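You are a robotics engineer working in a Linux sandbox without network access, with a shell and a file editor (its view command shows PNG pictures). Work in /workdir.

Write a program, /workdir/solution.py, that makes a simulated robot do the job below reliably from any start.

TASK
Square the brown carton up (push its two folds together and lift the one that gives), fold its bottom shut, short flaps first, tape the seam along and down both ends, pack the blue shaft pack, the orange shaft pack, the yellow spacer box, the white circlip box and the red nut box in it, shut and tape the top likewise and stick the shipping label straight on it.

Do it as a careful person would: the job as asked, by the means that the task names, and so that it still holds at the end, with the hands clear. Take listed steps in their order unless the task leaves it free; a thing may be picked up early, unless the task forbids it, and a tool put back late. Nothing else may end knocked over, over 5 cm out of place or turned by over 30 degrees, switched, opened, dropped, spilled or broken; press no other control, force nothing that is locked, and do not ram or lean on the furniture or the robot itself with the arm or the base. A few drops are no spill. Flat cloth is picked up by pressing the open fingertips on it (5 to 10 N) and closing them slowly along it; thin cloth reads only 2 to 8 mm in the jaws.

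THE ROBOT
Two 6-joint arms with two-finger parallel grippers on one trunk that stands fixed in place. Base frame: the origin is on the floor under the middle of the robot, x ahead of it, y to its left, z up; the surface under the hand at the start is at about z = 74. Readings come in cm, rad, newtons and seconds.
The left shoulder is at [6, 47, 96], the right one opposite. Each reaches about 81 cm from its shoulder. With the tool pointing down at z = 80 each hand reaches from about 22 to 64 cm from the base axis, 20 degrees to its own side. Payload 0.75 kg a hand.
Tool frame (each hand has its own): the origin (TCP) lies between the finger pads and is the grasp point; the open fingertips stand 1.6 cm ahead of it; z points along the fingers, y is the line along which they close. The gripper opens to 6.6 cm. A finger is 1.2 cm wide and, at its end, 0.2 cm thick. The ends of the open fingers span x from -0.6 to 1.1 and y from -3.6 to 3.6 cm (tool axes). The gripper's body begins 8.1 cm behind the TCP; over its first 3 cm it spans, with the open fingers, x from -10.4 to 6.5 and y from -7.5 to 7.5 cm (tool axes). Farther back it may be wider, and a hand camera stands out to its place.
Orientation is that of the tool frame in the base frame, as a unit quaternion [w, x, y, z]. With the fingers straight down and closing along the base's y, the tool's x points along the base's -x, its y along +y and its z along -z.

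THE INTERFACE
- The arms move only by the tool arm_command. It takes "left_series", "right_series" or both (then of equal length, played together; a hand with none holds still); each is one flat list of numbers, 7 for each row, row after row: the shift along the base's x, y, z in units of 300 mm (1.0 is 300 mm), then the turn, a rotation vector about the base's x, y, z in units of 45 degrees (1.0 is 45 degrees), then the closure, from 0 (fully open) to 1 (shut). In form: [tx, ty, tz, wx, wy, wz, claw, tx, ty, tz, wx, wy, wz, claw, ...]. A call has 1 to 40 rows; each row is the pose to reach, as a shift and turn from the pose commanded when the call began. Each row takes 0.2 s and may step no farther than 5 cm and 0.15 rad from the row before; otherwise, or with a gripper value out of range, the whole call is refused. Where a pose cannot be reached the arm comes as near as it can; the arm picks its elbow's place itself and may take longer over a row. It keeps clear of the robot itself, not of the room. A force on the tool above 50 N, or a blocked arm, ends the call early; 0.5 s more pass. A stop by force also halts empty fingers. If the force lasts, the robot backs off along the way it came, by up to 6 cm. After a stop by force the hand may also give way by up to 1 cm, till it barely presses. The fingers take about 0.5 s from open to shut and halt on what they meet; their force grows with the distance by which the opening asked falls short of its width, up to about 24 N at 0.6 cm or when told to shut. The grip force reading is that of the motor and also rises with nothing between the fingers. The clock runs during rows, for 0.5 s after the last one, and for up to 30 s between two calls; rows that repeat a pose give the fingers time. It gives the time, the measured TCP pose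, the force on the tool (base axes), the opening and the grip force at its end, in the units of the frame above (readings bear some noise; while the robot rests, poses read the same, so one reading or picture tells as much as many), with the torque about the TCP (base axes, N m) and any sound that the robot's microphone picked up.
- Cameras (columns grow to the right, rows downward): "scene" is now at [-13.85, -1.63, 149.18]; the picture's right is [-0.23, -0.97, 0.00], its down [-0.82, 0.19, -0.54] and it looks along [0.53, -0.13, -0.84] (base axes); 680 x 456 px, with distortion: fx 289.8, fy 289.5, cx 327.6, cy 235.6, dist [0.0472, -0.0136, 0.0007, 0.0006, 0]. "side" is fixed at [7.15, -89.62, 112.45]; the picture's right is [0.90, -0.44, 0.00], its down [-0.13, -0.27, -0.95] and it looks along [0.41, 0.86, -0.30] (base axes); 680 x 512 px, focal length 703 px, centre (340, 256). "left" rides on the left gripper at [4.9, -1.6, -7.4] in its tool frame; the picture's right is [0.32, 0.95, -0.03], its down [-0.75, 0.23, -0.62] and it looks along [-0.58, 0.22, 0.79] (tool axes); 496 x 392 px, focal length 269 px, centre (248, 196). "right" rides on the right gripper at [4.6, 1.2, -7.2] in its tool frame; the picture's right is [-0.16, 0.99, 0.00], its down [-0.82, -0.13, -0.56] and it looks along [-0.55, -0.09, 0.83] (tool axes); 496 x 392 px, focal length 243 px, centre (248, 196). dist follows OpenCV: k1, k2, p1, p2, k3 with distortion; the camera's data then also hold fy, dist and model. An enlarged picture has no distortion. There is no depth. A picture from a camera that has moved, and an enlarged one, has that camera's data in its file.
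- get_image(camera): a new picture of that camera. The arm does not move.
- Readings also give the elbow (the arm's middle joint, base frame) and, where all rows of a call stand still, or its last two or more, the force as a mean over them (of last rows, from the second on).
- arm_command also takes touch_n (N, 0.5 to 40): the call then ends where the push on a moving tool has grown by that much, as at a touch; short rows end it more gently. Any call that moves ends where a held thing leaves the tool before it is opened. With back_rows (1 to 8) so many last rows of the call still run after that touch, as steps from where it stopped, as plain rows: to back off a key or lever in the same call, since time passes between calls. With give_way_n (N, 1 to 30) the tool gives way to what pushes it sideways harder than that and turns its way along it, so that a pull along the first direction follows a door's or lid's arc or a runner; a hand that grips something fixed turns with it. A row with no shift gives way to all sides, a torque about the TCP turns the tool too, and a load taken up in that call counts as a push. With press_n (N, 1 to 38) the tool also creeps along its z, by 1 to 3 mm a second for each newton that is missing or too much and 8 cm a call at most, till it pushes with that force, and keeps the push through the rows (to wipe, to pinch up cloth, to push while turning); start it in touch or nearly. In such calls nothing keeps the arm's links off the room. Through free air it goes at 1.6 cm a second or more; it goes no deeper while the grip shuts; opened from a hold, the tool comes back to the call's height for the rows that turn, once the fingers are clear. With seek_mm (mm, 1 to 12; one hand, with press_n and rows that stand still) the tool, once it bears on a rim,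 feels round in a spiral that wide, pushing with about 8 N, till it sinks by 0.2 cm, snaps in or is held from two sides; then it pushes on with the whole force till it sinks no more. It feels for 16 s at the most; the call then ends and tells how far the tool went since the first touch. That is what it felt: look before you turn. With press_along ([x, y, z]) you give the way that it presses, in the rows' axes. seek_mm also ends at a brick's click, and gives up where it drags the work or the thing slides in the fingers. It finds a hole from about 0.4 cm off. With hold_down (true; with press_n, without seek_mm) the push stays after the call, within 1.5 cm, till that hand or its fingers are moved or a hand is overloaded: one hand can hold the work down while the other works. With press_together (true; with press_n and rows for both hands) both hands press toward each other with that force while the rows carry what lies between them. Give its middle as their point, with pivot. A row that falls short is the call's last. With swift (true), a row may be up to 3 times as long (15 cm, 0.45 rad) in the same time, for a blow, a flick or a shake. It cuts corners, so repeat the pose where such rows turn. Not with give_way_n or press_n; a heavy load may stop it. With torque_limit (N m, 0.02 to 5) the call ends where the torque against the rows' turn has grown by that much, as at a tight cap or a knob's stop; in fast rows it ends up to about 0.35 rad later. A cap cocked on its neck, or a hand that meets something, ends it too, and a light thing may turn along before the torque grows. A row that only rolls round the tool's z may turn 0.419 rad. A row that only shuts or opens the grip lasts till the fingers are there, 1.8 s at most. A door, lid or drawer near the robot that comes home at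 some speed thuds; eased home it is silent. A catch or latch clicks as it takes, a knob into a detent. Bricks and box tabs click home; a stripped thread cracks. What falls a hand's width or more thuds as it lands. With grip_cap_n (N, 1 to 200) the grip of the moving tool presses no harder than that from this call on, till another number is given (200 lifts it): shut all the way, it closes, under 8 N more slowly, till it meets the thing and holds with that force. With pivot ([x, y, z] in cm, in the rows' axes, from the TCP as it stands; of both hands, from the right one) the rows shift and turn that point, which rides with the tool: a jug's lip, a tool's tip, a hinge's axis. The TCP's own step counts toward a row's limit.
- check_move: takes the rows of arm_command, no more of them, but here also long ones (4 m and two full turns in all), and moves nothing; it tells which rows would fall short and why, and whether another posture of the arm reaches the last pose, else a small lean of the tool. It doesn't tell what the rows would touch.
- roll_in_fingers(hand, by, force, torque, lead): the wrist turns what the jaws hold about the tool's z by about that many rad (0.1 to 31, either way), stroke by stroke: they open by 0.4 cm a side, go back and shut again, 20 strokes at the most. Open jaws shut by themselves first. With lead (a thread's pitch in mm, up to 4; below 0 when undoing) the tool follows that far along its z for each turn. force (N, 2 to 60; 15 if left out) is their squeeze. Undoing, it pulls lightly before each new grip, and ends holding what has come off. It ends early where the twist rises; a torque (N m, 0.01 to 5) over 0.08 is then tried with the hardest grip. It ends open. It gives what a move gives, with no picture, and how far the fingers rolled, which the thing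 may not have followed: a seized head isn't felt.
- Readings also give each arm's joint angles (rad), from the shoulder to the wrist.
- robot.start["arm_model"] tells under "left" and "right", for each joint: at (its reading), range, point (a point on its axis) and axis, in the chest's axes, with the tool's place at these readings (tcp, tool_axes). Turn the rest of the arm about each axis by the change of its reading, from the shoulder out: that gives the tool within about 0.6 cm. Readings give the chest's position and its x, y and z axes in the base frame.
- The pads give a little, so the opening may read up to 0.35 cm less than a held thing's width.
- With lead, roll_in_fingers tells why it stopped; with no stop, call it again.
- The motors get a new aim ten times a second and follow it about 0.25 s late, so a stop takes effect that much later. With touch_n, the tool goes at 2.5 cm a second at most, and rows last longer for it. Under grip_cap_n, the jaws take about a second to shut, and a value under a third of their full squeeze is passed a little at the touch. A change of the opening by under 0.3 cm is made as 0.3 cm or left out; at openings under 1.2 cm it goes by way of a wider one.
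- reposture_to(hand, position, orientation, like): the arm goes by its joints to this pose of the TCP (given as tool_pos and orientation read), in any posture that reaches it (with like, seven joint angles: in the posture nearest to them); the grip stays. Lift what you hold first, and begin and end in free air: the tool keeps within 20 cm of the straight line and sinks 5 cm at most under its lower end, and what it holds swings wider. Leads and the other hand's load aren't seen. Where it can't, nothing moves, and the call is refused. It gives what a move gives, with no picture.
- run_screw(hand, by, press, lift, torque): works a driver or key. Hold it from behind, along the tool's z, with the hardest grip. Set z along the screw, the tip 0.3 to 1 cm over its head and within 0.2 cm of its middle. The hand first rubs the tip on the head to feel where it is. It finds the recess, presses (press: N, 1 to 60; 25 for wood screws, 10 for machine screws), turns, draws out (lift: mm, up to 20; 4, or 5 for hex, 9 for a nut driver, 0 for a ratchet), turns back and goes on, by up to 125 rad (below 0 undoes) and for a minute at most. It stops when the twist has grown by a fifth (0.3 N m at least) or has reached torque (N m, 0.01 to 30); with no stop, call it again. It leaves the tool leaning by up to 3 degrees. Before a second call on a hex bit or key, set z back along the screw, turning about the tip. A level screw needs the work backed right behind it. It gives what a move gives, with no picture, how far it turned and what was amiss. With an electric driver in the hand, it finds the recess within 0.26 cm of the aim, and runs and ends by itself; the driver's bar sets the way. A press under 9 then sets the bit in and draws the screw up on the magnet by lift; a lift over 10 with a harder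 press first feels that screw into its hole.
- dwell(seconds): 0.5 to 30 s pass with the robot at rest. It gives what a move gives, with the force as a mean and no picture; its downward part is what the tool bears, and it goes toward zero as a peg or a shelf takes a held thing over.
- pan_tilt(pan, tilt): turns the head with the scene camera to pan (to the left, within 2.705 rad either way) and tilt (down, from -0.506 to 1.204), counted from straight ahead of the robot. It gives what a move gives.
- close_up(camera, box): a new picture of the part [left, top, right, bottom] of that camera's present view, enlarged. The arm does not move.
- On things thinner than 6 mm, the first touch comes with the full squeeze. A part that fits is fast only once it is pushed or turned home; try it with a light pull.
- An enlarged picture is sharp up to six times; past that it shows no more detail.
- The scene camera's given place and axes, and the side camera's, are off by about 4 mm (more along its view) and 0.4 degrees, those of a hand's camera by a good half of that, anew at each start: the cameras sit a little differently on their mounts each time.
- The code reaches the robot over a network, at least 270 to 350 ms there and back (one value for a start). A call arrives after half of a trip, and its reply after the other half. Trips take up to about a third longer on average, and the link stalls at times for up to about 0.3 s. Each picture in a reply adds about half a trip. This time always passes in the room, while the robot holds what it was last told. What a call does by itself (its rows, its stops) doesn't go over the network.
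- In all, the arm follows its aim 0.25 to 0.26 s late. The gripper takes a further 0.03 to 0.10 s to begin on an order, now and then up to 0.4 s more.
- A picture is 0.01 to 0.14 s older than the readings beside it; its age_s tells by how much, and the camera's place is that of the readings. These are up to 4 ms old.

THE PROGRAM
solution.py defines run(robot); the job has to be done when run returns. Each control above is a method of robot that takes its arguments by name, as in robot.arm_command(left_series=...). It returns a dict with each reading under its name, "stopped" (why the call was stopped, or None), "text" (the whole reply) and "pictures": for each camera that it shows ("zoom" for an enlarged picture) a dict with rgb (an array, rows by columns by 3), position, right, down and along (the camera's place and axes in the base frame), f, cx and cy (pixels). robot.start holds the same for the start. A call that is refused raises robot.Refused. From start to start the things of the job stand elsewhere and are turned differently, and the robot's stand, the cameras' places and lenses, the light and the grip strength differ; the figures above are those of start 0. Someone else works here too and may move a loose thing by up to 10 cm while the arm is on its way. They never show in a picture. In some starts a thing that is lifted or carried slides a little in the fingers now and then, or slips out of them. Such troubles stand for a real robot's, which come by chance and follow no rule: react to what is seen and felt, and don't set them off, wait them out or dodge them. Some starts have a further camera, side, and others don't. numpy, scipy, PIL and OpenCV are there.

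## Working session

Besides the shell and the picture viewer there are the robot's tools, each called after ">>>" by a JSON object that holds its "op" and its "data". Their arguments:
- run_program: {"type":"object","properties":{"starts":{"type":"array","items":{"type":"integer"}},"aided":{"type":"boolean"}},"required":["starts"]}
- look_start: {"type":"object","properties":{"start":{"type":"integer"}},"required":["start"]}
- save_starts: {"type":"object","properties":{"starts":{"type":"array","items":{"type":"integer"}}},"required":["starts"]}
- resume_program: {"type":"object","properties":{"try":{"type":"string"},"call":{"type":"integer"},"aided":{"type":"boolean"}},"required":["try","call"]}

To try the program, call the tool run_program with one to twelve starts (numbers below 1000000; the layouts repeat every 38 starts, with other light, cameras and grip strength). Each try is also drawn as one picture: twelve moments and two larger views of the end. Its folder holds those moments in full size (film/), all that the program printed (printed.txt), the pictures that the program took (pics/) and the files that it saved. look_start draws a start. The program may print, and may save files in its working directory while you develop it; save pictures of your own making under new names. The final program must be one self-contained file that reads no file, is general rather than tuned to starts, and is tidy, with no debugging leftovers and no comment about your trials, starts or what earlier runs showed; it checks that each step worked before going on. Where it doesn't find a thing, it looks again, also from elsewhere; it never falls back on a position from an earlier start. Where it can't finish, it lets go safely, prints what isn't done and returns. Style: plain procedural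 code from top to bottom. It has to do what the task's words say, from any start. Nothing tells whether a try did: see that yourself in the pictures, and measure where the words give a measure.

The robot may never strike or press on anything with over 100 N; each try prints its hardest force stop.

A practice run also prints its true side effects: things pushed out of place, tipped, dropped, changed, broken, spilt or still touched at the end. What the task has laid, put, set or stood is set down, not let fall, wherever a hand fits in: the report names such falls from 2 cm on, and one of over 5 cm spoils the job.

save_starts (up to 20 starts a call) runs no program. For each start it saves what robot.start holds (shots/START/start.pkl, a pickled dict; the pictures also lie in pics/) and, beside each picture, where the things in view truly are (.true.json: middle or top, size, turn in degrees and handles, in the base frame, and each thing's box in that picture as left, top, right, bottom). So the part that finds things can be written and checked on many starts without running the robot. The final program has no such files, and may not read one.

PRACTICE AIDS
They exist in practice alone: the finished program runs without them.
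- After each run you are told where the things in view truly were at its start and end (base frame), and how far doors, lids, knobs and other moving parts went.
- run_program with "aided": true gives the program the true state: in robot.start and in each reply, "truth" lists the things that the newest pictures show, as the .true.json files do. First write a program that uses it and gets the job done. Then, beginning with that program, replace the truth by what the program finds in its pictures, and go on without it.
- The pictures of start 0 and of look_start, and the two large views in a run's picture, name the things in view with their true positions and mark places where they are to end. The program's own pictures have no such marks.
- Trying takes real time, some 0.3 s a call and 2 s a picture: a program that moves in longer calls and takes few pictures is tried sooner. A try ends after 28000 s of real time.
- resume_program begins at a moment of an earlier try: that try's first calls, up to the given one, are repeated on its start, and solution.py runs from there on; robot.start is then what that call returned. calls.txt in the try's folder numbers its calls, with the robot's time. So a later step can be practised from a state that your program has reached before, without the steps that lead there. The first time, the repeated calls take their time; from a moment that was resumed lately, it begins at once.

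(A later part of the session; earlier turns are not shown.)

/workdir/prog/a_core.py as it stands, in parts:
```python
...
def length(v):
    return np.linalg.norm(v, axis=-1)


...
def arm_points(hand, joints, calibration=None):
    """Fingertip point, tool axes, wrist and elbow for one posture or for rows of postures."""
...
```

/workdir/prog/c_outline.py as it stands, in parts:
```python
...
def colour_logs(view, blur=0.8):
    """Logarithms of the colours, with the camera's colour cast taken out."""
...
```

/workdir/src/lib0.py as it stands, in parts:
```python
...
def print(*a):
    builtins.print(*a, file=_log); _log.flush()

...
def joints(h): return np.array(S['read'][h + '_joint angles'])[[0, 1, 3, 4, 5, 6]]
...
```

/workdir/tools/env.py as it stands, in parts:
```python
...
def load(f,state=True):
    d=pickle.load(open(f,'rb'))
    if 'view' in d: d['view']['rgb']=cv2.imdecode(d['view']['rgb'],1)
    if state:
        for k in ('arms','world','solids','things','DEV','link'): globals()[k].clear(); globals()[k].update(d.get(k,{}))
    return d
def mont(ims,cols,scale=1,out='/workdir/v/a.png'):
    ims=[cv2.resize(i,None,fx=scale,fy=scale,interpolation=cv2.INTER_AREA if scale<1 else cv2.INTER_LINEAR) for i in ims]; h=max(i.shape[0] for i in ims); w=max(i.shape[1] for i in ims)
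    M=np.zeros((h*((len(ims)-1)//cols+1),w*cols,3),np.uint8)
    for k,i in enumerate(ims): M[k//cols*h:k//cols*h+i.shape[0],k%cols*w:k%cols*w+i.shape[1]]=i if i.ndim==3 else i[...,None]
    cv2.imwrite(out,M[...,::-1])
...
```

```bash
cd /workdir; cat tools/t.sh tools/tapes.py tools/vw.py; grep -nE "tape|CKPT|TROUBLE" runs/095_start5/log.txt | cut -c1-200 | head -40
```

```text
#!/bin/bash
# t.sh RUN : taping log
cd /workdir; for R in $(ls -d runs/$1* | sort -V); do echo "== $R"; grep -E "[0-9] on |rolled t|in hand red t|tape \[|TROUB|CRASH|stopped|grip red t" $R/log.txt | sed -E 's/ carton \[.*\]//; s/ model .*\] w/ w/; s/ +/ /g; s/red tape gun//; s/\(off.*//' | cut -c1-130; done
import sys; A=sys.argv[1:]
exec(open('/workdir/tools/env.py').read())
ims=[]
for a in A[2:]:
  for f in sorted(glob.glob(f'runs/{a}/view_*tape*')):
    d=load(f); im=d['view']['rgb'].copy()
    for p in d['pixels'].reshape(-1,2): cv2.circle(im,np.int32(p).tolist(),1,(0,0,255),-1)
    cv2.putText(im,f.split('start')[1].replace('/view_',' ')[:-9],(3,16),0,0.55,(255,255,0),2); ims.append(im)
mont(ims,int(A[0]),float(A[1]))
# vw.py run cols scale n n n ... : saved views with fitted outline
import sys; A=sys.argv[1:]
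exec(open('/workdir/tools/env.py').read())
ims=[]
for n in A[3:]:
    r,n=(n.split(':') if ':' in n else (A[0],n))
    for f in sorted(glob.glob(f'runs/{r}/view_*{n}*')) if not n.isdigit() else glob.glob(f'runs/{r}/view_{int(n):04d}*')[:1]:
        d=load(f); im=d['view']['rgb'].copy()
        if 'parts' in d and not os.environ.get('RAW'): im=draw(d['view'],d['parts'])
        cv2.putText(im,f.split('start')[1].replace('/view_',' ')[:-4],(3,16),0,0.55,(255,255,0),2); ims.append(im)
mont(ims,int(A[1]),float(A[2]))
9:133 spotted red tape gun scene 0.97 0.97 [ 56.73 -40.01  75.81] -5.50
16:139 CKPT making room t 283.20 cpu 41.44
33:172 CKPT squaring the carton up t 380.40 cpu 47.29
53:204 CKPT standing it on its top t 464.30 cpu 59.07
69:219 CKPT bringing it to the taping place t 506.60 cpu 61.05
81:231 CKPT shutting and taping its bottom t 527.80 cpu 61.99
96:247 CKPT  t 572.70 cpu 66.57
105:261 spotted red tape gun scene 0.99 0.86 [ 56.75 -40.02  75.81] -5.50
106:264 spotted red tape gun right 1.00 1.00 [ 56.62 -39.73  75.81] -5.00 err [ 0.07  0.14 -0.07] 1.00
107:267 grip red tape gun r p [ 53.35 -41.03  74.45] dp [0.17 0.11 0.04] dR [-0.2 -0.3  0.1] F [-6.7 -1.2  4.6] w 2.19
111:273 in hand red tape gun [-0.   -0.05  0.18 -0.87  1.08 -1.03] 0.93 0.73 (off [ 0.03 -0.12  0.06])
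112:275 in hand red tape gun [-0.04  0.04 -0.    0.2  -0.54 -1.53] 0.97 0.73 (off [ 0.06 -0.18  0.1 ])
122:288 in hand red tape gun [ 0.62  0.05 -0.05 -0.12  0.5  -2.68] 0.98 0.77 (off [0.09 0.14 0.06])
127:301 in hand red tape gun [-0.08  0.2  -0.18  0.04  0.16 -3.87] 0.99 0.75 (off [0.28 0.28 0.04])
136:312 in hand red tape gun [-0.58  0.1   0.21  2.76 -0.3   0.27] 0.99 0.53 (off [-0.45  0.13  0.46])
144:323 in hand red tape gun [ 0.03 -0.03  0.25  0.2   0.81 -1.42] 0.99 0.11 (off [-0.3   0.34  0.6 ])
148:339 tape [1.29 1.37 1.49 1.6  1.7  1.8  1.81 1.86 1.84 2.45 2.41]
154:345 spotted red tape gun scene 0.98 0.79 [ 56.98 -39.86  75.81] -5.70
155:348 spotted red tape gun right 1.00 1.00 [ 56.82 -39.57  75.81] -5.20 err [ 0.08  0.1  -0.07] 0.80
156:351 grip red tape gun r p [ 53.41 -40.7   74.48] dp [0.03 0.26 0.07] dR [ 0.  -0.3  0.3] F [-6.5 -0.9  3.6] w 2.19
160:357 in hand red tape gun [ 0.03 -0.08  0.21 -1.1   2.31 -0.87] 0.92 0.71 (off [-0.01 -0.07  0.03])
161:359 in hand red tape gun [-0.03  0.02  0.    0.42 -0.36 -0.95] 0.96 0.72 (off [ 0.07 -0.19  0.08])
171:372 in hand red tape gun [ 0.6   0.08 -0.09 -0.01  0.39 -1.94] 0.98 0.76 (off [0.16 0.13 0.06])
178:385 in hand red tape gun [ 0.1   0.21 -0.12 -0.15  0.31 -2.03] 0.99 0.77 (off [ 0.33  0.38 -0.08])
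188:396 in hand red tape gun [-0.31 -0.05  0.27  1.25  0.62 -1.34] 1.00 0.51 (off [-0.09 -0.02  0.39])
197:407 in hand red tape gun [-0.01 -0.01  0.04  0.05 -2.23 -1.85] 0.70 0.12 (off [-0.17  0.05  0.6 ])
201:423 tape [1.29 1.38 1.49 1.61 1.71 1.76 1.81 1.85 1.89 2.41 2.37]
202:423 TROUBLE the tape does not lie all along the seam and down both ends (seal:1799)
203:423 CKPT trouble t 951.50 cpu 81.54
206:435 tape [1.28 1.39 1.45 1.63 1.7  1.78 1.82 1.87 1.87 2.42 2.35]
212:441 spotted red tape gun scene 0.99 0.72 [ 57.24 -39.55  75.81] -5.50
213:444 spotted red tape gun right 1.00 1.00 [ 57.11 -39.23  75.81] -5.10 err [ 0.06  0.14 -0.07] 0.90
214:447 grip red tape gun r p [ 53.81 -40.36  74.49] dp [0.15 0.27 0.08] dR [ 0.  -0.3  0.2] F [-6.  -1.5  5.4] w 2.19
218:453 in hand red tape gun [ 0.01 -0.07  0.13 -0.99  2.32 -0.98] 0.92 0.71 (off [ 0.07 -0.1   0.08])
219:455 in hand red tape gun [ 0.03  0.04  0.02  0.3  -0.55 -0.87] 0.96 0.73 (off [ 0.07 -0.21  0.05])
229:468 in hand red tape gun [ 0.48  0.11 -0.06 -0.13  0.62 -0.97] 0.98 0.76 (off [ 0.12 -0.01  0.04])
236:481 in hand red tape gun [-0.04  0.2  -0.14 -0.06 -0.27 -1.8 ] 0.99 0.75 (off [ 0.28  0.25 -0.01])
246:492 in hand red tape gun [-0.39 -0.03  0.38  1.31  0.95 -1.85] 1.00 0.51 (off [-0.13  0.07  0.42])
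255:503 in hand red tape gun [-0.05 -0.05  0.26  0.29 -6.25 -0.13] 0.67 0.09 (off [-0.45  0.24  1.17])
259:519 tape [1.28 1.36 1.46 1.61 1.7  1.8  1.81 1.81 1.84 2.43 2.37]
```

```bash
cd /workdir; grep -h "tape \[" runs/09[0-5]*/log.txt | cut -c1-120 | awk '{print}' | head -50; ls runs/095_start5/view_*tape* | head -2; python3 - <<'E'
exec(open('/workdir/tools/env.py').read())
ims=[]
for a in ['095_start5','095_start3','095_start7','095_start10','095_start15','095_start19']:
  for f in sorted(glob.glob(f'runs/{a}/view_*tape*'))[:1]:
    d=load(f); im=d['view']['rgb'].copy()
    for p in d['pixels'].reshape(-1,2): cv2.circle(im,np.int32(p).tolist(),1,(0,0,255),-1)
    cv2.putText(im,f.split('start')[1].replace('/view_',' ')[:-9],(3,16),0,0.55,(255,255,0),2); ims.append(im)
mont(ims,3,0.7)
E
```

```text
319 tape [1.76 1.73 1.73 1.77 1.79 1.8  1.81 1.83 1.88 0.99 1.  ]
393 tape [1.74 1.73 1.73 1.77 1.79 1.81 1.81 1.84 1.88 2.6  1.67]
396 tape [2.1  2.12]
360 tape [1.89 1.88 1.89 1.95 1.95 1.98 1.97 1.99 2.04 2.22 1.65]
363 tape [1.93 1.93]
362 tape [1.03 1.9  1.89 1.94 1.94 1.97 1.99 2.01 2.04 2.05 1.  ]
455 tape [1.04 1.89 1.9  1.94 1.96 1.99 1.98 2.02 2.04 2.   0.99]
467 tape [1.04 1.9  1.9  1.94 1.95 1.99 1.98 2.   2.05 1.99 1.  ]
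552 tape [1.91 1.9  1.9  1.95 1.95 1.99 1.97 2.01 2.05 2.24 2.18]
555 tape [2.   2.03]
355 tape [1.89 1.89 1.91 1.94 1.95 1.99 1.99 2.   2.07 2.25 2.2 ]
358 tape [1.99 2.04]
415 tape [1.91 1.88 1.88 1.92 1.95 1.95 1.96 1.97 2.03 2.17 2.13]
418 tape [1.91 1.81]
690 tape [1.95 1.9  1.93 1.96 1.96 1.96 1.97 2.01 2.   2.33 2.23]
693 tape [1.95 2.15]
402 tape [0.98 1.   0.99 1.01 1.02 1.   0.96 0.97 0.99 0.99 1.  ]
396 tape [1.91 1.89 1.9  1.92 1.94 1.96 1.95 1.99 2.04 2.24 2.22]
399 tape [1.86 2.  ]
389 tape [1.75 1.76 1.78 1.83 1.86 1.86 1.89 1.89 1.91 2.03 1.95]
392 tape [2.29 1.18]
476 tape [1.74 1.76 1.77 1.81 1.83 1.86 1.86 1.87 1.91 2.08 1.99]
479 tape [2.29 2.32]
774 tape [1.83 1.82 1.85 1.89 1.88 1.91 1.91 1.91 1.91 1.91 1.81]
777 tape [2.26 2.25]
339 tape [1.29 1.37 1.49 1.6  1.7  1.8  1.81 1.86 1.84 2.45 2.41]
423 tape [1.29 1.38 1.49 1.61 1.71 1.76 1.81 1.85 1.89 2.41 2.37]
435 tape [1.28 1.39 1.45 1.63 1.7  1.78 1.82 1.87 1.87 2.42 2.35]
519 tape [1.28 1.36 1.46 1.61 1.7  1.8  1.81 1.81 1.84 2.43 2.37]
603 tape [1.28 1.38 1.48 1.61 1.71 1.74 1.78 1.82 1.87 2.45 2.4 ]
615 tape [1.28 1.35 1.49 1.61 1.68 1.75 1.79 1.83 1.86 2.44 2.38]
699 tape [1.27 1.34 1.41 1.6  1.67 1.78 1.83 1.85 1.85 2.48 2.37]
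797 tape [1.28 1.38 1.5  1.62 1.71 1.81 1.82 1.86 1.85 2.41 2.38]
809 tape [1.28 1.38 1.5  1.61 1.7  1.77 1.82 1.83 1.89 2.42 2.38]
894 tape [1.29 1.38 1.47 1.59 1.7  1.77 1.82 1.84 1.87 2.42 2.36]
979 tape [1.27 1.36 1.45 1.58 1.7  1.74 1.82 1.84 1.88 2.46 2.38]
330 tape [1.71 1.7  1.73 1.75 1.76 1.78 1.79 1.79 1.83 2.59 2.56]
333 tape [2.01 2.08]
641 tape [1.77 1.75 1.75 1.76 1.78 1.79 1.79 1.83 1.87 2.47 2.32]
644 tape [1.97 2.13]
runs/095_start5/view_0339_tape.pkl
runs/095_start5/view_0423_tape.pkl
```

View /workdir/v/a.png

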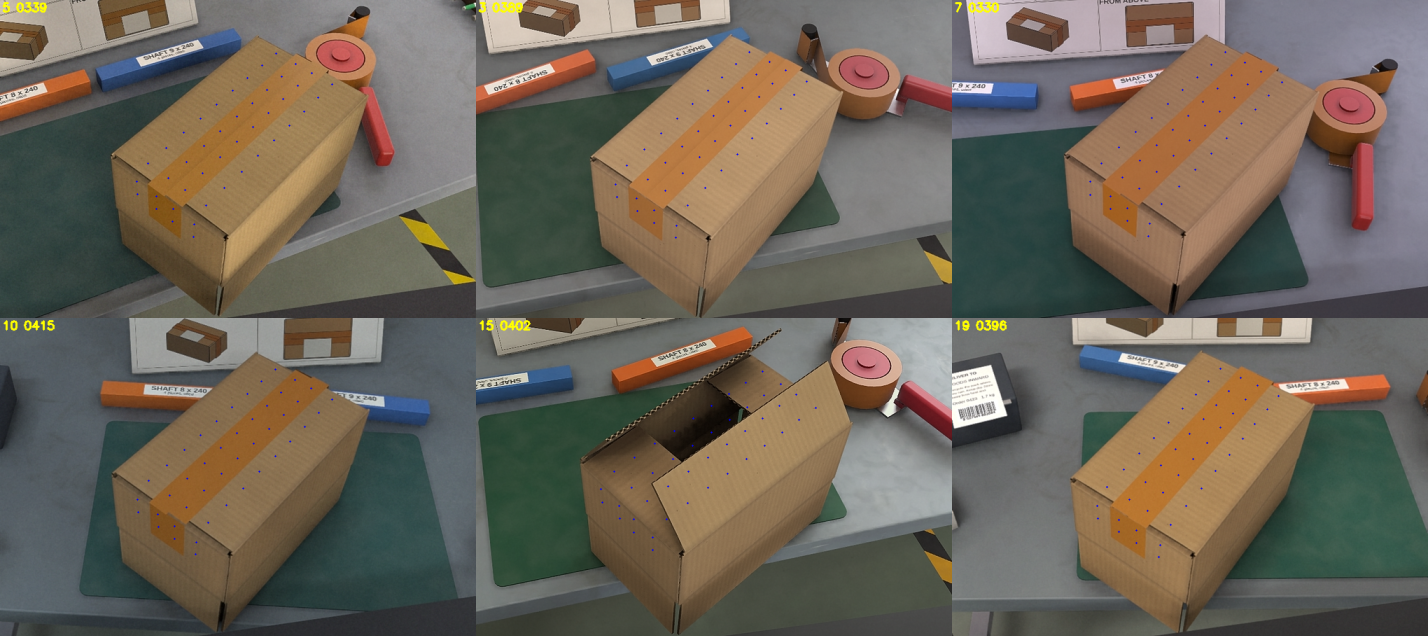

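```bash
cd /workdir; cat prog/b_look.py prog/c_outline.py; python3 - <<'E'
exec(open('/workdir/tools/env.py').read())
seen=set()
for f in sorted(glob.glob(f'runs/0[89]*/view_*tape*')):
    d=load(f); view=d['view']; px=d['pixels']
    logs=colour_logs(view,2.0)
    c=cv2.remap(logs,px,None,cv2.INTER_LINEAR,borderMode=cv2.BORDER_REPLICATE)
    s=c[...,0]-c[...,2]; r=s[:,:2].mean(1)/s[:,2:].max(1)
    dist=length(c[:,:2].mean(1)-c[:,2:].mean(1))
    key=(f.split('/')[1].split('_')[1],len(r),tuple(r>1.2))
    if key in seen: continue
    seen.add(key)
    print(f.split('/')[1],f[-13:-9],' '.join(f'{a:.2f}/{b:.2f}' for a,b in zip(r,dist)))
E
```

```text
# ------------------------------------------------------------------ cameras

def as_view(picture, camera):
    """A picture with its camera's place and axes (columns: right, down, along) as reported."""
    return {"rgb": np.ascontiguousarray(picture["rgb"], np.uint8), "camera": camera,
            "place": np.array(picture["position"], float),
            "axes": np.array([picture["right"], picture["down"], picture["along"]], float).T,
            "focal": np.array([picture["f"], picture.get("fy", picture["f"])], float),
            "centre": np.array([picture["cx"], picture["cy"]], float) - 0.5,
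            "dist": picture.get("dist", [0] * 5), "joints": {hand: joints_now(hand) for hand in HANDS},
            "openings": {hand: float(reading(hand, "width")) for hand in HANDS}}


def camera_pose(view, correction=None):
    """Where a view's camera is, and its axes, by the calibration."""
    hand = view["camera"]
    if hand in HANDS:
        tip, axes = arm_points(hand, view["joints"][hand])[:2]
        read_tip, read_axes = arm_points(hand, view["joints"][hand], AS_BUILT)[:2]
        return tip + axes @ read_axes.T @ (view["place"] - read_tip), axes @ read_axes.T @ view["axes"]
    correction = world["camera"] if correction is None else correction
    return view["place"] + correction[:3], matrix_of(correction[3:]) @ view["axes"]


def project(view, points, pose=None):
    """Pixels (column, row) of points, and their depths."""
    place, axes = pose or camera_pose(view)
    local = (points - place) @ axes
    depth = np.maximum(local[..., 2], 0.5)
    x, y = local[..., 0] / depth, local[..., 1] / depth
    k1, k2, p1, p2, k3 = view["dist"]
    r2 = np.minimum(x * x + y * y, 2.5)
    radial = 1 + r2 * (k1 + r2 * (k2 + r2 * k3))
    bent = np.stack([x * radial + 2 * p1 * x * y + p2 * (r2 + 2 * x * x), y * radial + p1 * (r2 + 2 * y * y) + 2 * p2 * x * y], -1)
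    return bent * view["focal"] + view["centre"], depth


def look(camera):
    view = as_view(ask("get_image", camera=camera)["pictures"][camera], camera)
    if camera == "scene":
        world["overview"] = dict(view, rgb=None, shape=view["rgb"].shape)
    return view


def look_closely(points, border):
    """An enlarged scene picture that takes in the points and a border round them."""
    overview = world["overview"]
    size = np.array(overview["shape"][1::-1], float)
    pixels, depths = project(overview, np.reshape(points, (-1, 3)))
    span = np.ptp(pixels, axis=0) + 2 * border * overview["focal"] / depths.min()
    span = size * np.clip((span / size).max(), 1 / 6, 1)
    corner = np.clip((pixels.min(0) + pixels.max(0) - span) / 2, 0, size - span)
    box = [int(round(value)) for value in (*corner, *(corner + span))]
    return as_view(ask("close_up", camera="scene", box=box)["pictures"]["zoom"], "scene")
# ------------------------------------------------------------------ outlines in pictures

# Hue range and the ranges of saturation to try, both of log(red / green) and log(green / blue).
COLOURS = {"brown": (25, 80, [(0.17, 1.2), (0.2, 0.68)]), "blue": (190, 260, [(0.25, 2), (0.38, 2)]),
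           "orange": (22, 60, [(0.45, 2), (0.62, 2)]), "yellow": (62, 100, [(0.4, 2), (0.62, 2)]),
           "red": (-25, 27, [(0.3, 2), (0.45, 2)]), "green": (130, 202, [(0.16, 2), (0.24, 2)])}


def colour_logs(view, blur=0.8):
    """Logarithms of the colours, with the camera's colour cast taken out."""
    logs = np.log(cv2.GaussianBlur(view["rgb"].astype(np.float32), (0, 0), blur) + 8)
    if view["camera"] not in world["casts"]:
        pale = logs[(np.ptp(logs, axis=2) < 0.3) & (logs.max(2) < 5.5)]
        pale = pale[pale.mean(1) > np.percentile(pale.mean(1), 95) - 0.8]
        world["casts"][view["camera"]] = np.median(pale - pale.mean(1, keepdims=True), 0)
    return logs - world["casts"][view["camera"]]


def colour_masks(view, colour):
    """Several masks, from generous to strict, of what has this colour."""
    logs = colour_logs(view)
    warm, yellow = logs[..., 0] - logs[..., 1], logs[..., 1] - logs[..., 2]
    hue, saturation, light = (np.degrees(np.arctan2(yellow, warm)) + 60) % 360 - 60, np.hypot(warm, yellow), logs.mean(2)
    if colour == "white":
        brightest = np.percentile(light, 99.7)
        masks = [(saturation < 0.25) & (light > brightest - less) for less in (0.62, 0.5, 0.4, 0.31, 0.23, 0.16, 0.1)]
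    else:
        low, high, ranges = COLOURS[colour]
        masks = [(hue > low) & (hue < high) & (saturation > least) & (saturation < most) for least, most in ranges]
    if colour == "orange" and masks[1].any():   # in bright light it is as pale as the carton, but redder
        masks.append(masks[0] & (logs[..., 0] > np.percentile(logs[masks[1], 0], 70) - 0.12))
    return [cv2.medianBlur(mask.astype(np.uint8), 3) for mask in masks]


def pixels_per_cm(view, point):
    return view["focal"][0] / project(view, np.asarray(point))[1]


def point_at(view, pixel, height):
    """Where the line of sight through a pixel of an undistorted picture comes to this height."""
    place, axes = camera_pose(view)
    ray = axes @ np.append((pixel - view["centre"]) / view["focal"], 1)
    return place + ray * (height - place[2]) / min(ray[2], -1e-3)


def silhouette(view, parts):
    """Mask of a shape that is given as a list of convex parts, each by its corners."""
    mask = np.zeros(view["rgb"].shape[:2], np.uint8)
    for part in parts:
        cv2.fillConvexPoly(mask, cv2.convexHull(np.int32(16 * project(view, part)[0].clip(-9999, 9999))), 1, shift=4)
    return mask


def hidden_part(view, screens=()):
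    """Mask of the picture's rim and of what the robot and the given convex parts may cover."""
    platform = [np.array([[x, y, 83.5] for x in (8, 18) for y in (-62, 62)])] * (view["camera"] == "scene")
    hidden = cv2.dilate(silhouette(view, [*screens, *platform]), np.ones((9, 9), np.uint8))
    cv2.rectangle(hidden, (0, 0), hidden.shape[::-1], 1, 6)
    for hand in HANDS:
        middles, radii = arm_balls(hand, view["joints"][hand][None], view["openings"][hand], loaded=False)
        upper_arm = np.linspace(shoulder(hand), arm_points(hand, view["joints"][hand])[3], 6)
        pixels, depths = project(view, np.vstack([middles[0], upper_arm]))
        for pixel, depth, radius in zip(pixels, depths, 1.15 * np.r_[radii, [5] * 6] + 0.4):
            if depth > 1.3 * radius:
                cv2.circle(hidden, np.int32(pixel).tolist(), int(radius * view["focal"][0] / depth), 1, -1)
    return hidden > 0


def outline_gaps(view, pose, parts, pixels):
    """How many pixels outside a shape's outline each of the pixels lies."""
    gaps = []
    for part in parts:
        corners = project(view, part, pose)[0]
        corners = corners[cv2.convexHull(corners.astype(np.float32), returnPoints=False)[:, 0]]
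        normals = unit((np.roll(corners, -1, 0) - corners) @ [[0, -1], [1, 0]] + 1e-12)
        gaps.append((pixels @ normals.T - (corners * normals).sum(1)).max(1))
    return np.min(gaps, 0)


def edge_pixels(mask, hidden):
    """The visible pixels on a mask's outer edges, and their outward directions."""
    contours = cv2.findContours(mask, cv2.RETR_EXTERNAL, cv2.CHAIN_APPROX_NONE)[0]
    contours = [contour for contour in contours if len(contour) > 20]
    filled = cv2.GaussianBlur(cv2.drawContours(np.zeros(mask.shape, np.float32), contours, -1, 1, -1), (0, 0), 1.5)
    pixels = np.vstack([np.zeros((0, 2), int)] + [contour[:, 0] for contour in contours])
    columns, rows = pixels[~hidden[pixels[:, 1], pixels[:, 0]]].T
    outward = unit(1e-9 - np.stack(np.gradient(filled)[::-1], -1)[rows, columns])
    return np.column_stack([columns, rows]) + outward / 2, outward


def fit_outline(view, edges, hidden, shape, guesses, spread, tolerance=0.17):
    """Fits shape(numbers) to edges, from the best of the guesses on, which hold to about spread.

    Gives the numbers, the share of the shape's visible outline that the edges confirm, and that share of its whole outline.
    """
    pose, middle = camera_pose(view), np.vstack(shape(guesses[0])).mean(0)
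    scale = pixels_per_cm(view, middle)
    pixels, outward = (part[::max(1, int(0.2 * scale))] for part in edges)

    def matching(numbers, reach):
        gaps, beyond = outline_gaps(view, pose, shape(numbers), np.vstack([pixels, pixels + outward])).reshape(2, -1)
        return pixels[(np.abs(gaps) < reach * scale + 1) & (beyond - gaps > 0.8)]

    def misfit(steps, near, reach):
        gaps = outline_gaps(view, pose, shape(guess + steps * spread), near) / (0.3 * reach * scale)
        return np.r_[np.sign(gaps) * np.sqrt(np.log1p(gaps ** 2)), steps]

    guess = np.array(max(guesses, key=lambda numbers: len(matching(numbers, 1.5))), float)
    steps = np.zeros(len(guess))
    for reach in (3.0, 1.0, 0.4):
        steps = least_squares(misfit, steps, args=(matching(guess + steps * spread, reach), reach), max_nfev=12, ftol=1e-3).x
    numbers = guess + steps * spread
    own = silhouette(view, shape(numbers))
    whole, visible = (edge_pixels(own, part)[0] for part in (np.zeros_like(hidden), hidden))
    confirmed = (cKDTree(edges[0]).query(visible)[0] < tolerance * scale + 1).sum()
    return numbers, confirmed / (len(visible) + 1), confirmed / (len(whole) + 1)


def best_fit(view, colour, hidden, shape, guesses, spread, tolerance=0.17):
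    """The best fit of a shape to any of a colour's masks."""
    return max((fit_outline(view, edge_pixels(mask, hidden), hidden, shape, guesses, np.array(spread), tolerance)
                for mask in colour_masks(view, colour)), key=lambda fit: fit[1] * fit[2])
087_start0 0329 1.77/0.32 1.77/0.32 1.75/0.33 1.78/0.35 1.79/0.34 1.80/0.34 1.82/0.35 1.82/0.37 1.85/0.36 2.37/0.66 2.36/0.66
087_start0 0331 1.78/0.42 1.93/0.49
088_start12 0498 1.88/0.51 1.92/0.54 1.89/0.52 1.94/0.55 1.93/0.54 1.95/0.54 1.95/0.54 1.97/0.57 2.03/0.59 2.15/0.71 1.52/0.34
088_start12 0500 1.01/0.01 1.00/0.00
088_start23 0341 1.80/0.40 1.77/0.41 1.78/0.41 1.80/0.44 1.82/0.43 1.82/0.44 1.80/0.41 1.82/0.45 1.86/0.44 2.52/0.84 1.78/0.44
088_start23 0343 1.87/0.44 1.88/0.43
089_start7 0315 1.68/0.35 0.96/0.02 0.96/0.03 0.97/0.01 0.98/0.02 0.98/0.03 0.98/0.02 0.98/0.01 0.99/0.03 1.00/0.02 0.99/0.01
090_start7 0319 1.76/0.38 1.73/0.39 1.73/0.38 1.77/0.41 1.79/0.41 1.80/0.42 1.81/0.41 1.83/0.43 1.88/0.44 0.99/0.02 1.00/0.01
090_start7 0393 1.74/0.37 1.73/0.39 1.73/0.40 1.77/0.41 1.79/0.41 1.81/0.42 1.81/0.41 1.84/0.44 1.88/0.44 2.60/0.90 1.67/0.38
090_start7 0396 2.10/0.62 2.12/0.64
091_start12 0363 1.93/0.47 1.93/0.51
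092_start12 0362 1.03/0.03 1.90/0.52 1.89/0.51 1.94/0.54 1.94/0.53 1.97/0.54 1.99/0.55 2.01/0.59 2.04/0.57 2.05/0.65 1.00/0.02
095_start10 0415 1.91/0.52 1.88/0.53 1.88/0.53 1.92/0.56 1.95/0.57 1.95/0.56 1.96/0.57 1.97/0.58 2.03/0.58 2.17/0.70 2.13/0.67
095_start10 0418 1.91/0.57 1.81/0.52
095_start15 0402 0.98/0.09 1.00/0.21 0.99/0.26 1.01/0.49 1.02/0.53 1.00/0.43 0.96/0.18 0.97/0.17 0.99/0.43 0.99/0.01 1.00/0.01
095_start19 0396 1.91/0.52 1.89/0.53 1.90/0.54 1.92/0.55 1.94/0.55 1.96/0.56 1.95/0.54 1.99/0.59 2.04/0.60 2.24/0.73 2.22/0.71
095_start19 0399 1.86/0.45 2.00/0.56
095_start3 0389 1.75/0.33 1.76/0.36 1.78/0.37 1.83/0.40 1.86/0.40 1.86/0.41 1.89/0.41 1.89/0.45 1.91/0.42 2.03/0.50 1.95/0.47
095_start3 0392 2.29/0.70 1.18/0.09
095_start3 0479 2.29/0.72 2.32/0.73
095_start5 0339 1.29/0.15 1.37/0.17 1.49/0.25 1.60/0.33 1.70/0.37 1.80/0.42 1.81/0.43 1.86/0.46 1.84/0.44 2.45/0.88 2.41/0.87
```

```bash
cd /workdir; python3 - <<'E'
exec(open('/workdir/tools/env.py').read())
for f in ['095_start5/view_0339','095_start3/view_0392','089_start7/view_0315','092_start12/view_0362','095_start15/view_0402']:
    d=load('runs/'+f+'_tape.pkl'); view=d['view']; px=d['pixels']
    logs=colour_logs(view,2.0)
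    c=cv2.remap(logs,px,None,cv2.INTER_LINEAR,borderMode=cv2.BORDER_REPLICATE)
    print(f); print((c[:,:2].mean(1)-c[:,2:].max(1)).T.round(2))
E
grep -E "carton|TROUBLE|CKPT|UNREACH|stopped" runs/095_start15/log.txt | awk '$1>=330 && $1<=430' | cut -c1-210
```

```text
095_start5/view_0339
[[ 0.11  0.06  0.04  0.03  0.03  0.05  0.05  0.04  0.07  0.02  0.02]
 [ 0.02 -0.06 -0.08 -0.12 -0.12 -0.1  -0.1  -0.1  -0.08 -0.17 -0.16]
 [-0.08 -0.19 -0.27 -0.36 -0.4  -0.43 -0.45 -0.47 -0.45 -0.87 -0.86]]
095_start3/view_0392
[[ 0.04  0.01]
 [-0.17 -0.03]
 [-0.7  -0.11]]
089_start7/view_0315
[[ 0.07 -0.04 -0.03 -0.03 -0.02  0.    0.    0.    0.01  0.01 -0.  ]
 [-0.09 -0.04 -0.04 -0.03 -0.02  0.    0.    0.    0.    0.01 -0.  ]
 [-0.36 -0.04 -0.03 -0.03 -0.02  0.01  0.    0.01  0.01  0.01 -0.  ]]
092_start12/view_0362
[[-0.03  0.04  0.05  0.03  0.04  0.07  0.06  0.05  0.07  0.02 -0.02]
 [-0.04 -0.16 -0.16 -0.17 -0.16 -0.14 -0.14 -0.16 -0.13 -0.18 -0.02]
 [-0.06 -0.54 -0.53 -0.55 -0.55 -0.54 -0.55 -0.58 -0.57 -0.63 -0.02]]
095_start15/view_0402
[[-0.07 -0.08 -0.12 -0.94 -0.87 -0.77 -0.15 -0.13  0.18 -0.01 -0.01]
 [-0.08 -0.1  -0.13 -0.96 -0.89 -0.79 -0.17 -0.15  0.19 -0.01 -0.02]
 [-0.08 -0.1  -0.12 -0.94 -0.88 -0.77 -0.16 -0.17  0.19 -0.   -0.02]]
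334  carton (31.80 -21.90 89.00) -53.00 88  {leftB:-14.5 rightB:-9.1}
338 carton fit [ 38.28 -17.35 -51.7   87.83   0.     0.08   1.95   0.39] 0.89 0.71
338  carton (31.50 -22.20 88.30) -52.00 90  {backwall:91.7 leftB:-2.0 leftwall:88.3 rightwall:88.3}
338 CKPT shutting and taping its bottom t 723.80 cpu 81.82
339 carton fit [ 38.28 -17.35 -51.7   87.81   0.    -0.12   1.76   0.39] 0.90 0.71
339  carton (31.50 -22.20 88.30) -52.00 90  {backwall:91.7 leftB:-2.0 leftwall:88.3 rightwall:88.3}
342 carton fit [ 38.28 -17.35 -51.74  87.85  -4.4    0.04   1.77   0.39] 0.92 0.80
342  carton (31.50 -22.20 88.30) -52.00 90  {leftB:-2.0 leftwall:88.3 rightwall:88.3}
344 shorts carton (31.80 -22.50 88.30) -49.00 90  {backwall:92.4 leftB:101.8 leftwall:87.6 rightB:106.7 rightwall:87.6}
348 carton fit [ 38.32 -17.55 -49.2   86.93  -0.75  45.38   0.16  55.  ] 0.96 0.95
348  carton (31.90 -22.60 88.30) -49.00 90  {backwall:92.5 leftB:53.2 leftwall:87.5 rightB:55.8 rightwall:87.5}
351 carton fit [ 38.34 -17.54 -49.2   86.98   5.24  45.4    0.13  55.  ] 0.90 0.89
351  carton (31.90 -22.60 88.30) -49.00 90  {backwall:92.5 leftB:53.2 leftwall:87.5 rightB:55.8 rightwall:87.5}
355  carton (31.70 -22.60 88.30) -49.00 90  {backB:40.0 backwall:92.4 frontB:39.8 leftB:93.9 leftwall:87.6 rightB:93.5 rightwall:87.6}
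356 ! (stopped in row 11 (right hand): the held thing left the tool; the commanded pose is now the measured one)
358 carton fit [ 38.24 -17.25 -47.74  88.5   64.53  89.61  71.26  90.  ] 1.00 0.77
358  carton (32.10 -22.60 88.30) -48.00 90  {backB:70.2 frontB:70.9 leftB:93.9 rightB:92.4}
358 CKPT  t 771.80 cpu 86.33
361 carton fit [ 38.32 -17.24 -47.99  88.96  70.7   81.43  38.32  88.  ] 0.95 0.77
361  carton (32.20 -22.60 88.30) -48.00 90  {backB:38.3 frontB:71.1 rightB:93.0}
365 astride carton (32.20 -22.60 88.30) -48.00 90  {backB:58.5 frontB:71.2 rightB:93.1}
368 out carton (32.30 -23.20 88.30) -47.00 90  {backB:57.1 frontB:62.3 leftB:88.2 rightB:87.9}
373 carton fit [ 35.42 -18.79 -45.02  86.42  90.    90.    90.    90.  ] 0.61 0.42
373  carton (27.70 -24.90 87.40) -46.00 83  {backB:34.2 frontB:38.7 leftB:86.1 rightB:86.0}
374 carton fit [ 33.94 -20.03 -43.08  84.83  90.    90.    90.    90.  ] 0.52 0.38
374  carton (27.70 -24.90 87.40) -46.00 83  {backB:34.2 frontB:38.7 leftB:86.1 rightB:86.0}
375 carton fit [ 35.41 -18.79 -45.    86.17  90.    90.    90.    90.  ] 0.62 0.43
375  carton (27.70 -24.90 87.40) -46.00 83  {backB:34.2 frontB:38.7 leftB:86.1 rightB:86.0}
383 UNREACHABLE left now [ 1.24  0.48  1.45 -0.57  0.56  0.83] worst 8 9 [ 27.64 -11.01  93.8 ] [ 1.25  0.86  0.58 -0.13  1.44  0.5 ] [ 1.25  0.86  0.58  3.01 -1.42 -2.64] first [ 1.24  0.48  1.45 -0.57  0.56  
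383 TROUBLE the left arm does not reach (seal:1806 run_tape:1740 move:463)
383 CKPT trouble t 825.10 cpu 90.48
401 carton fit [ 36.64 -16.44 -56.51  89.33  90.    92.38  94.19  90.  ] 0.94 0.93
401  carton (29.60 -20.90 88.30) -57.00 90  {frontB:38.4 rightB:85.9}
405 carton fit [ 36.64 -16.45 -56.56  89.41  90.    92.28  94.07  90.  ] 0.93 0.86
405  carton (29.60 -20.90 88.30) -57.00 90  {backB:33.9 frontB:38.4 leftB:86.1 rightB:85.9}
411  carton (31.80 -22.00 89.00) -53.00 90  {backB:33.9 frontB:37.2 leftB:85.7 rightB:85.9}
415 carton fit [ 38.36 -17.11 -52.14  89.31  90.    92.    92.15  90.  ] 0.92 0.83
415  carton (31.80 -22.10 88.30) -52.00 90  {backB:33.9 frontB:37.2 leftB:85.8 rightB:85.9}
417 carton fit [ 40.19 -17.33 -56.68  90.18  90.    89.81  87.53  90.  ] 0.87 0.72
417  carton (33.10 -21.80 88.30) -57.00 90  {backB:33.9 frontB:37.1 leftB:85.8 rightB:85.9}
419 carton fit [ 41.73 -17.49 -61.63  90.    90.    92.23  87.53  90.  ] 0.72 0.61
419  carton (34.30 -21.30 88.30) -62.00 90  {backB:33.9 frontB:37.1 leftB:85.8 rightB:85.9}
421 carton fit [ 43.32 -17.51 -66.75  89.98  90.    91.88  87.53  90.  ] 0.70 0.60
421  carton (35.60 -20.70 88.30) -67.00 90  {backB:33.9 frontB:37.1 leftB:85.8 rightB:85.9}
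422 carton fit [ 43.3  -17.51 -66.77  90.02  90.    92.37  91.5   90.  ] 0.65 0.56
422  carton (35.60 -20.70 88.30) -67.00 90  {backB:33.9 frontB:37.1 leftB:85.8 rightB:85.9}
423 carton fit [ 43.31 -17.51 -66.74  90.05  90.    92.37  91.5   90.  ] 0.70 0.61
423  carton (35.60 -20.70 88.30) -67.00 90  {backB:33.9 frontB:37.1 leftB:85.8 rightB:85.9}
425 carton fit [ 44.82 -17.42 -71.35  89.99  90.    93.01  90.    90.  ] 0.69 0.60
425  carton (36.80 -20.00 88.30) -71.00 90  {backB:33.9 frontB:37.1 leftB:85.8 rightB:85.9}
426 carton fit [ 44.84 -17.42 -71.33  89.92  90.    90.    90.    90.  ] 0.63 0.55
426  carton (36.80 -20.00 88.30) -71.00 90  {backB:33.9 frontB:37.1 leftB:85.8 rightB:85.9}
427 carton fit [ 44.83 -17.41 -71.37  90.    90.    93.14  91.4   90.  ] 0.65 0.57
427  carton (36.80 -20.00 88.30) -71.00 90  {backB:33.9 frontB:37.1 leftB:85.8 rightB:85.9}
427 TROUBLE the carton does not keep still (seal:1802 fold_shut:1532 come_to_carton:1395)
427 CKPT trouble t 911.70 cpu 101.90
```

```bash
cd /workdir; awk '$1>=361 && $1<=373' runs/095_start15/log.txt | cut -c1-200; sed -n '362,375p' runs/095_start15/calls.txt | cut -c1-160; awk '$1>=250 && $1<=263' runs/095_start3/log.txt | cut -c1-200; python3 - <<'E'
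exec(open('/workdir/tools/env.py').read())
import json
d=load('runs/095_start15/view_0373_carton.pkl')
for l in open('runs/095_start15/joints.txt'):
    r=json.loads(l)
    if 362<=r[0]<=373: 
        h=r[1]; q=np.array(r[3]); print(r[0],h,arm_points(h,q)[0],arm_points(h,np.array(r[2][6:12]))[0],np.array(r[4]),r[5:], q)
E
RAW=1 python3 tools/vw.py 095_start15 3 0.7 361 373 095_start3:261
```

```text
361 carton fit [ 38.32 -17.24 -47.99  88.96  70.7   81.43  38.32  88.  ] 0.95 0.77
361  carton (32.20 -22.60 88.30) -48.00 90  {backB:38.3 frontB:71.1 rightB:93.0}
365 astride carton (32.20 -22.60 88.30) -48.00 90  {backB:58.5 frontB:71.2 rightB:93.1}
365 astride l p [31.03 -9.1  97.  ] dp [ 0.07 -0.04  0.49] dR [-0.2 -0.7 -0.4] F [ 0.9 -0.8  7.5] w 6.6
368 out carton (32.30 -23.20 88.30) -47.00 90  {backB:57.1 frontB:62.3 leftB:88.2 rightB:87.9}
370 held l p [30.74 -9.11 93.83] dp [-0.23 -0.05 -0.07] dR [ 0.5 -1.  -1.3] F [-2.   2.9 14.9] w 4.96
373 carton fit [ 35.42 -18.79 -45.02  86.42  90.    90.    90.    90.  ] 0.61 0.42
373  carton (27.70 -24.90 87.40) -46.00 83  {backB:34.2 frontB:38.7 leftB:86.1 rightB:86.0}
362 783.2 s arm_command
363 784.2 s reposture_to
364 787.9 s arm_command
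365 788.2 s get_image
366 790.2 s arm_command
367 793.2 s arm_command
368 793.5 s get_image
369 795.5 s arm_command
370 797.4 s arm_command
371 798.4 s reposture_to
372 802.6 s arm_command
373 802.9 s close_up
374 803.8 s close_up
375 805.8 s close_up
251 carton fit [ 37.15 -17.32 -47.21  90.49  67.23  78.65  33.64  88.  ] 0.93 0.73
251  carton (31.10 -23.10 88.20) -47.00 90  {backB:33.8 frontB:69.0 leftB:88.3 rightB:93.1}
254 astride carton (31.20 -23.10 88.20) -47.00 90  {backB:56.7 frontB:69.0 leftB:88.3 rightB:93.1}
254 astride l p [29.95 -9.15 97.04] dp [0.26 0.1  0.61] dR [-0.3 -1.3 -0.3] F [ 1.8 -2.   8.4] w 6.6
257 out carton (31.20 -23.80 88.20) -45.00 90  {backB:53.8 frontB:63.0 leftB:88.1 rightB:88.1}
259 held l p [29.21 -9.4  93.2 ] dp [-0.47 -0.15 -0.63] dR [-0.   0.4 -0.3] F [-1.9 -0.8 12.1] w 5.03
261 carton fit [ 35.31 -22.28 -40.72  88.7   90.    90.    90.    90.  ] 0.52 0.39
261  carton (28.60 -29.00 88.00) -39.00 85  {backB:30.8 frontB:37.7 leftB:93.0 rightB:85.5}
262 carton fit [ 37.91 -25.74 -37.67  98.02  90.    90.    90.    90.  ] 0.48 0.43
262  carton (28.60 -29.00 88.00) -39.00 85  {backB:30.8 frontB:37.7 leftB:93.1 rightB:85.5}
263 carton fit [ 36.87 -24.53 -37.69 109.11  90.    90.    90.    90.  ] 0.56 0.50
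263  carton (28.60 -29.00 88.00) -39.00 85  {backB:30.8 frontB:37.7 leftB:93.1 rightB:85.5}
263 TROUBLE the carton is not as expected (seal:1802 fold_shut:1544 see_shut:1374 see_standing:1365 fit_carton:1150)
263 CKPT trouble t 575.00 cpu 64.33
362 left [ 33.44  -6.75 103.55] [ 33.56  -6.72 103.9 ] [-5.6 11.3 -3.6] [False, False, False] [ 1.17  0.36  1.31 -0.34  0.76  0.53]
364 left [31.03 -9.1  97.  ] [30.96 -9.06 96.5 ] [ 0.9 -0.8  7.5] [False, True, False] [ 1.24  0.44  1.4  -0.52  0.62  0.75]
366 right [ 41.25 -25.84  95.32] [ 41.25 -25.85  95.26] [-2.1 -1.8 -2.4] [False, False, False] [ 0.17  0.58  1.42  0.81  1.81 -0.84]
367 right [ 46.61 -31.94  95.65] [ 46.6  -31.8   96.06] [-16.    0.    0.2] [False, False, False] [ 0.04  0.75  1.1   0.78  2.01 -0.8 ]
369 left [30.74 -9.22 94.48] [30.96 -9.06 93.9 ] [-0.6 -1.4  6.4] [False, True, False] [ 1.25  0.47  1.45 -0.57  0.55  0.83]
370 left [30.74 -9.11 93.83] [30.96 -9.06 93.9 ] [-2.   2.9 14.9] [False, True, False] [ 1.25  0.48  1.45 -0.58  0.55  0.81]
372 right [ 36.4  -54.54 116.61] [ 36.2  -54.48 116.64] [ 6.6 -1.4  7.3] [False, True, False] [-0.25 -0.49  1.75  0.    1.3  -0.01]
```

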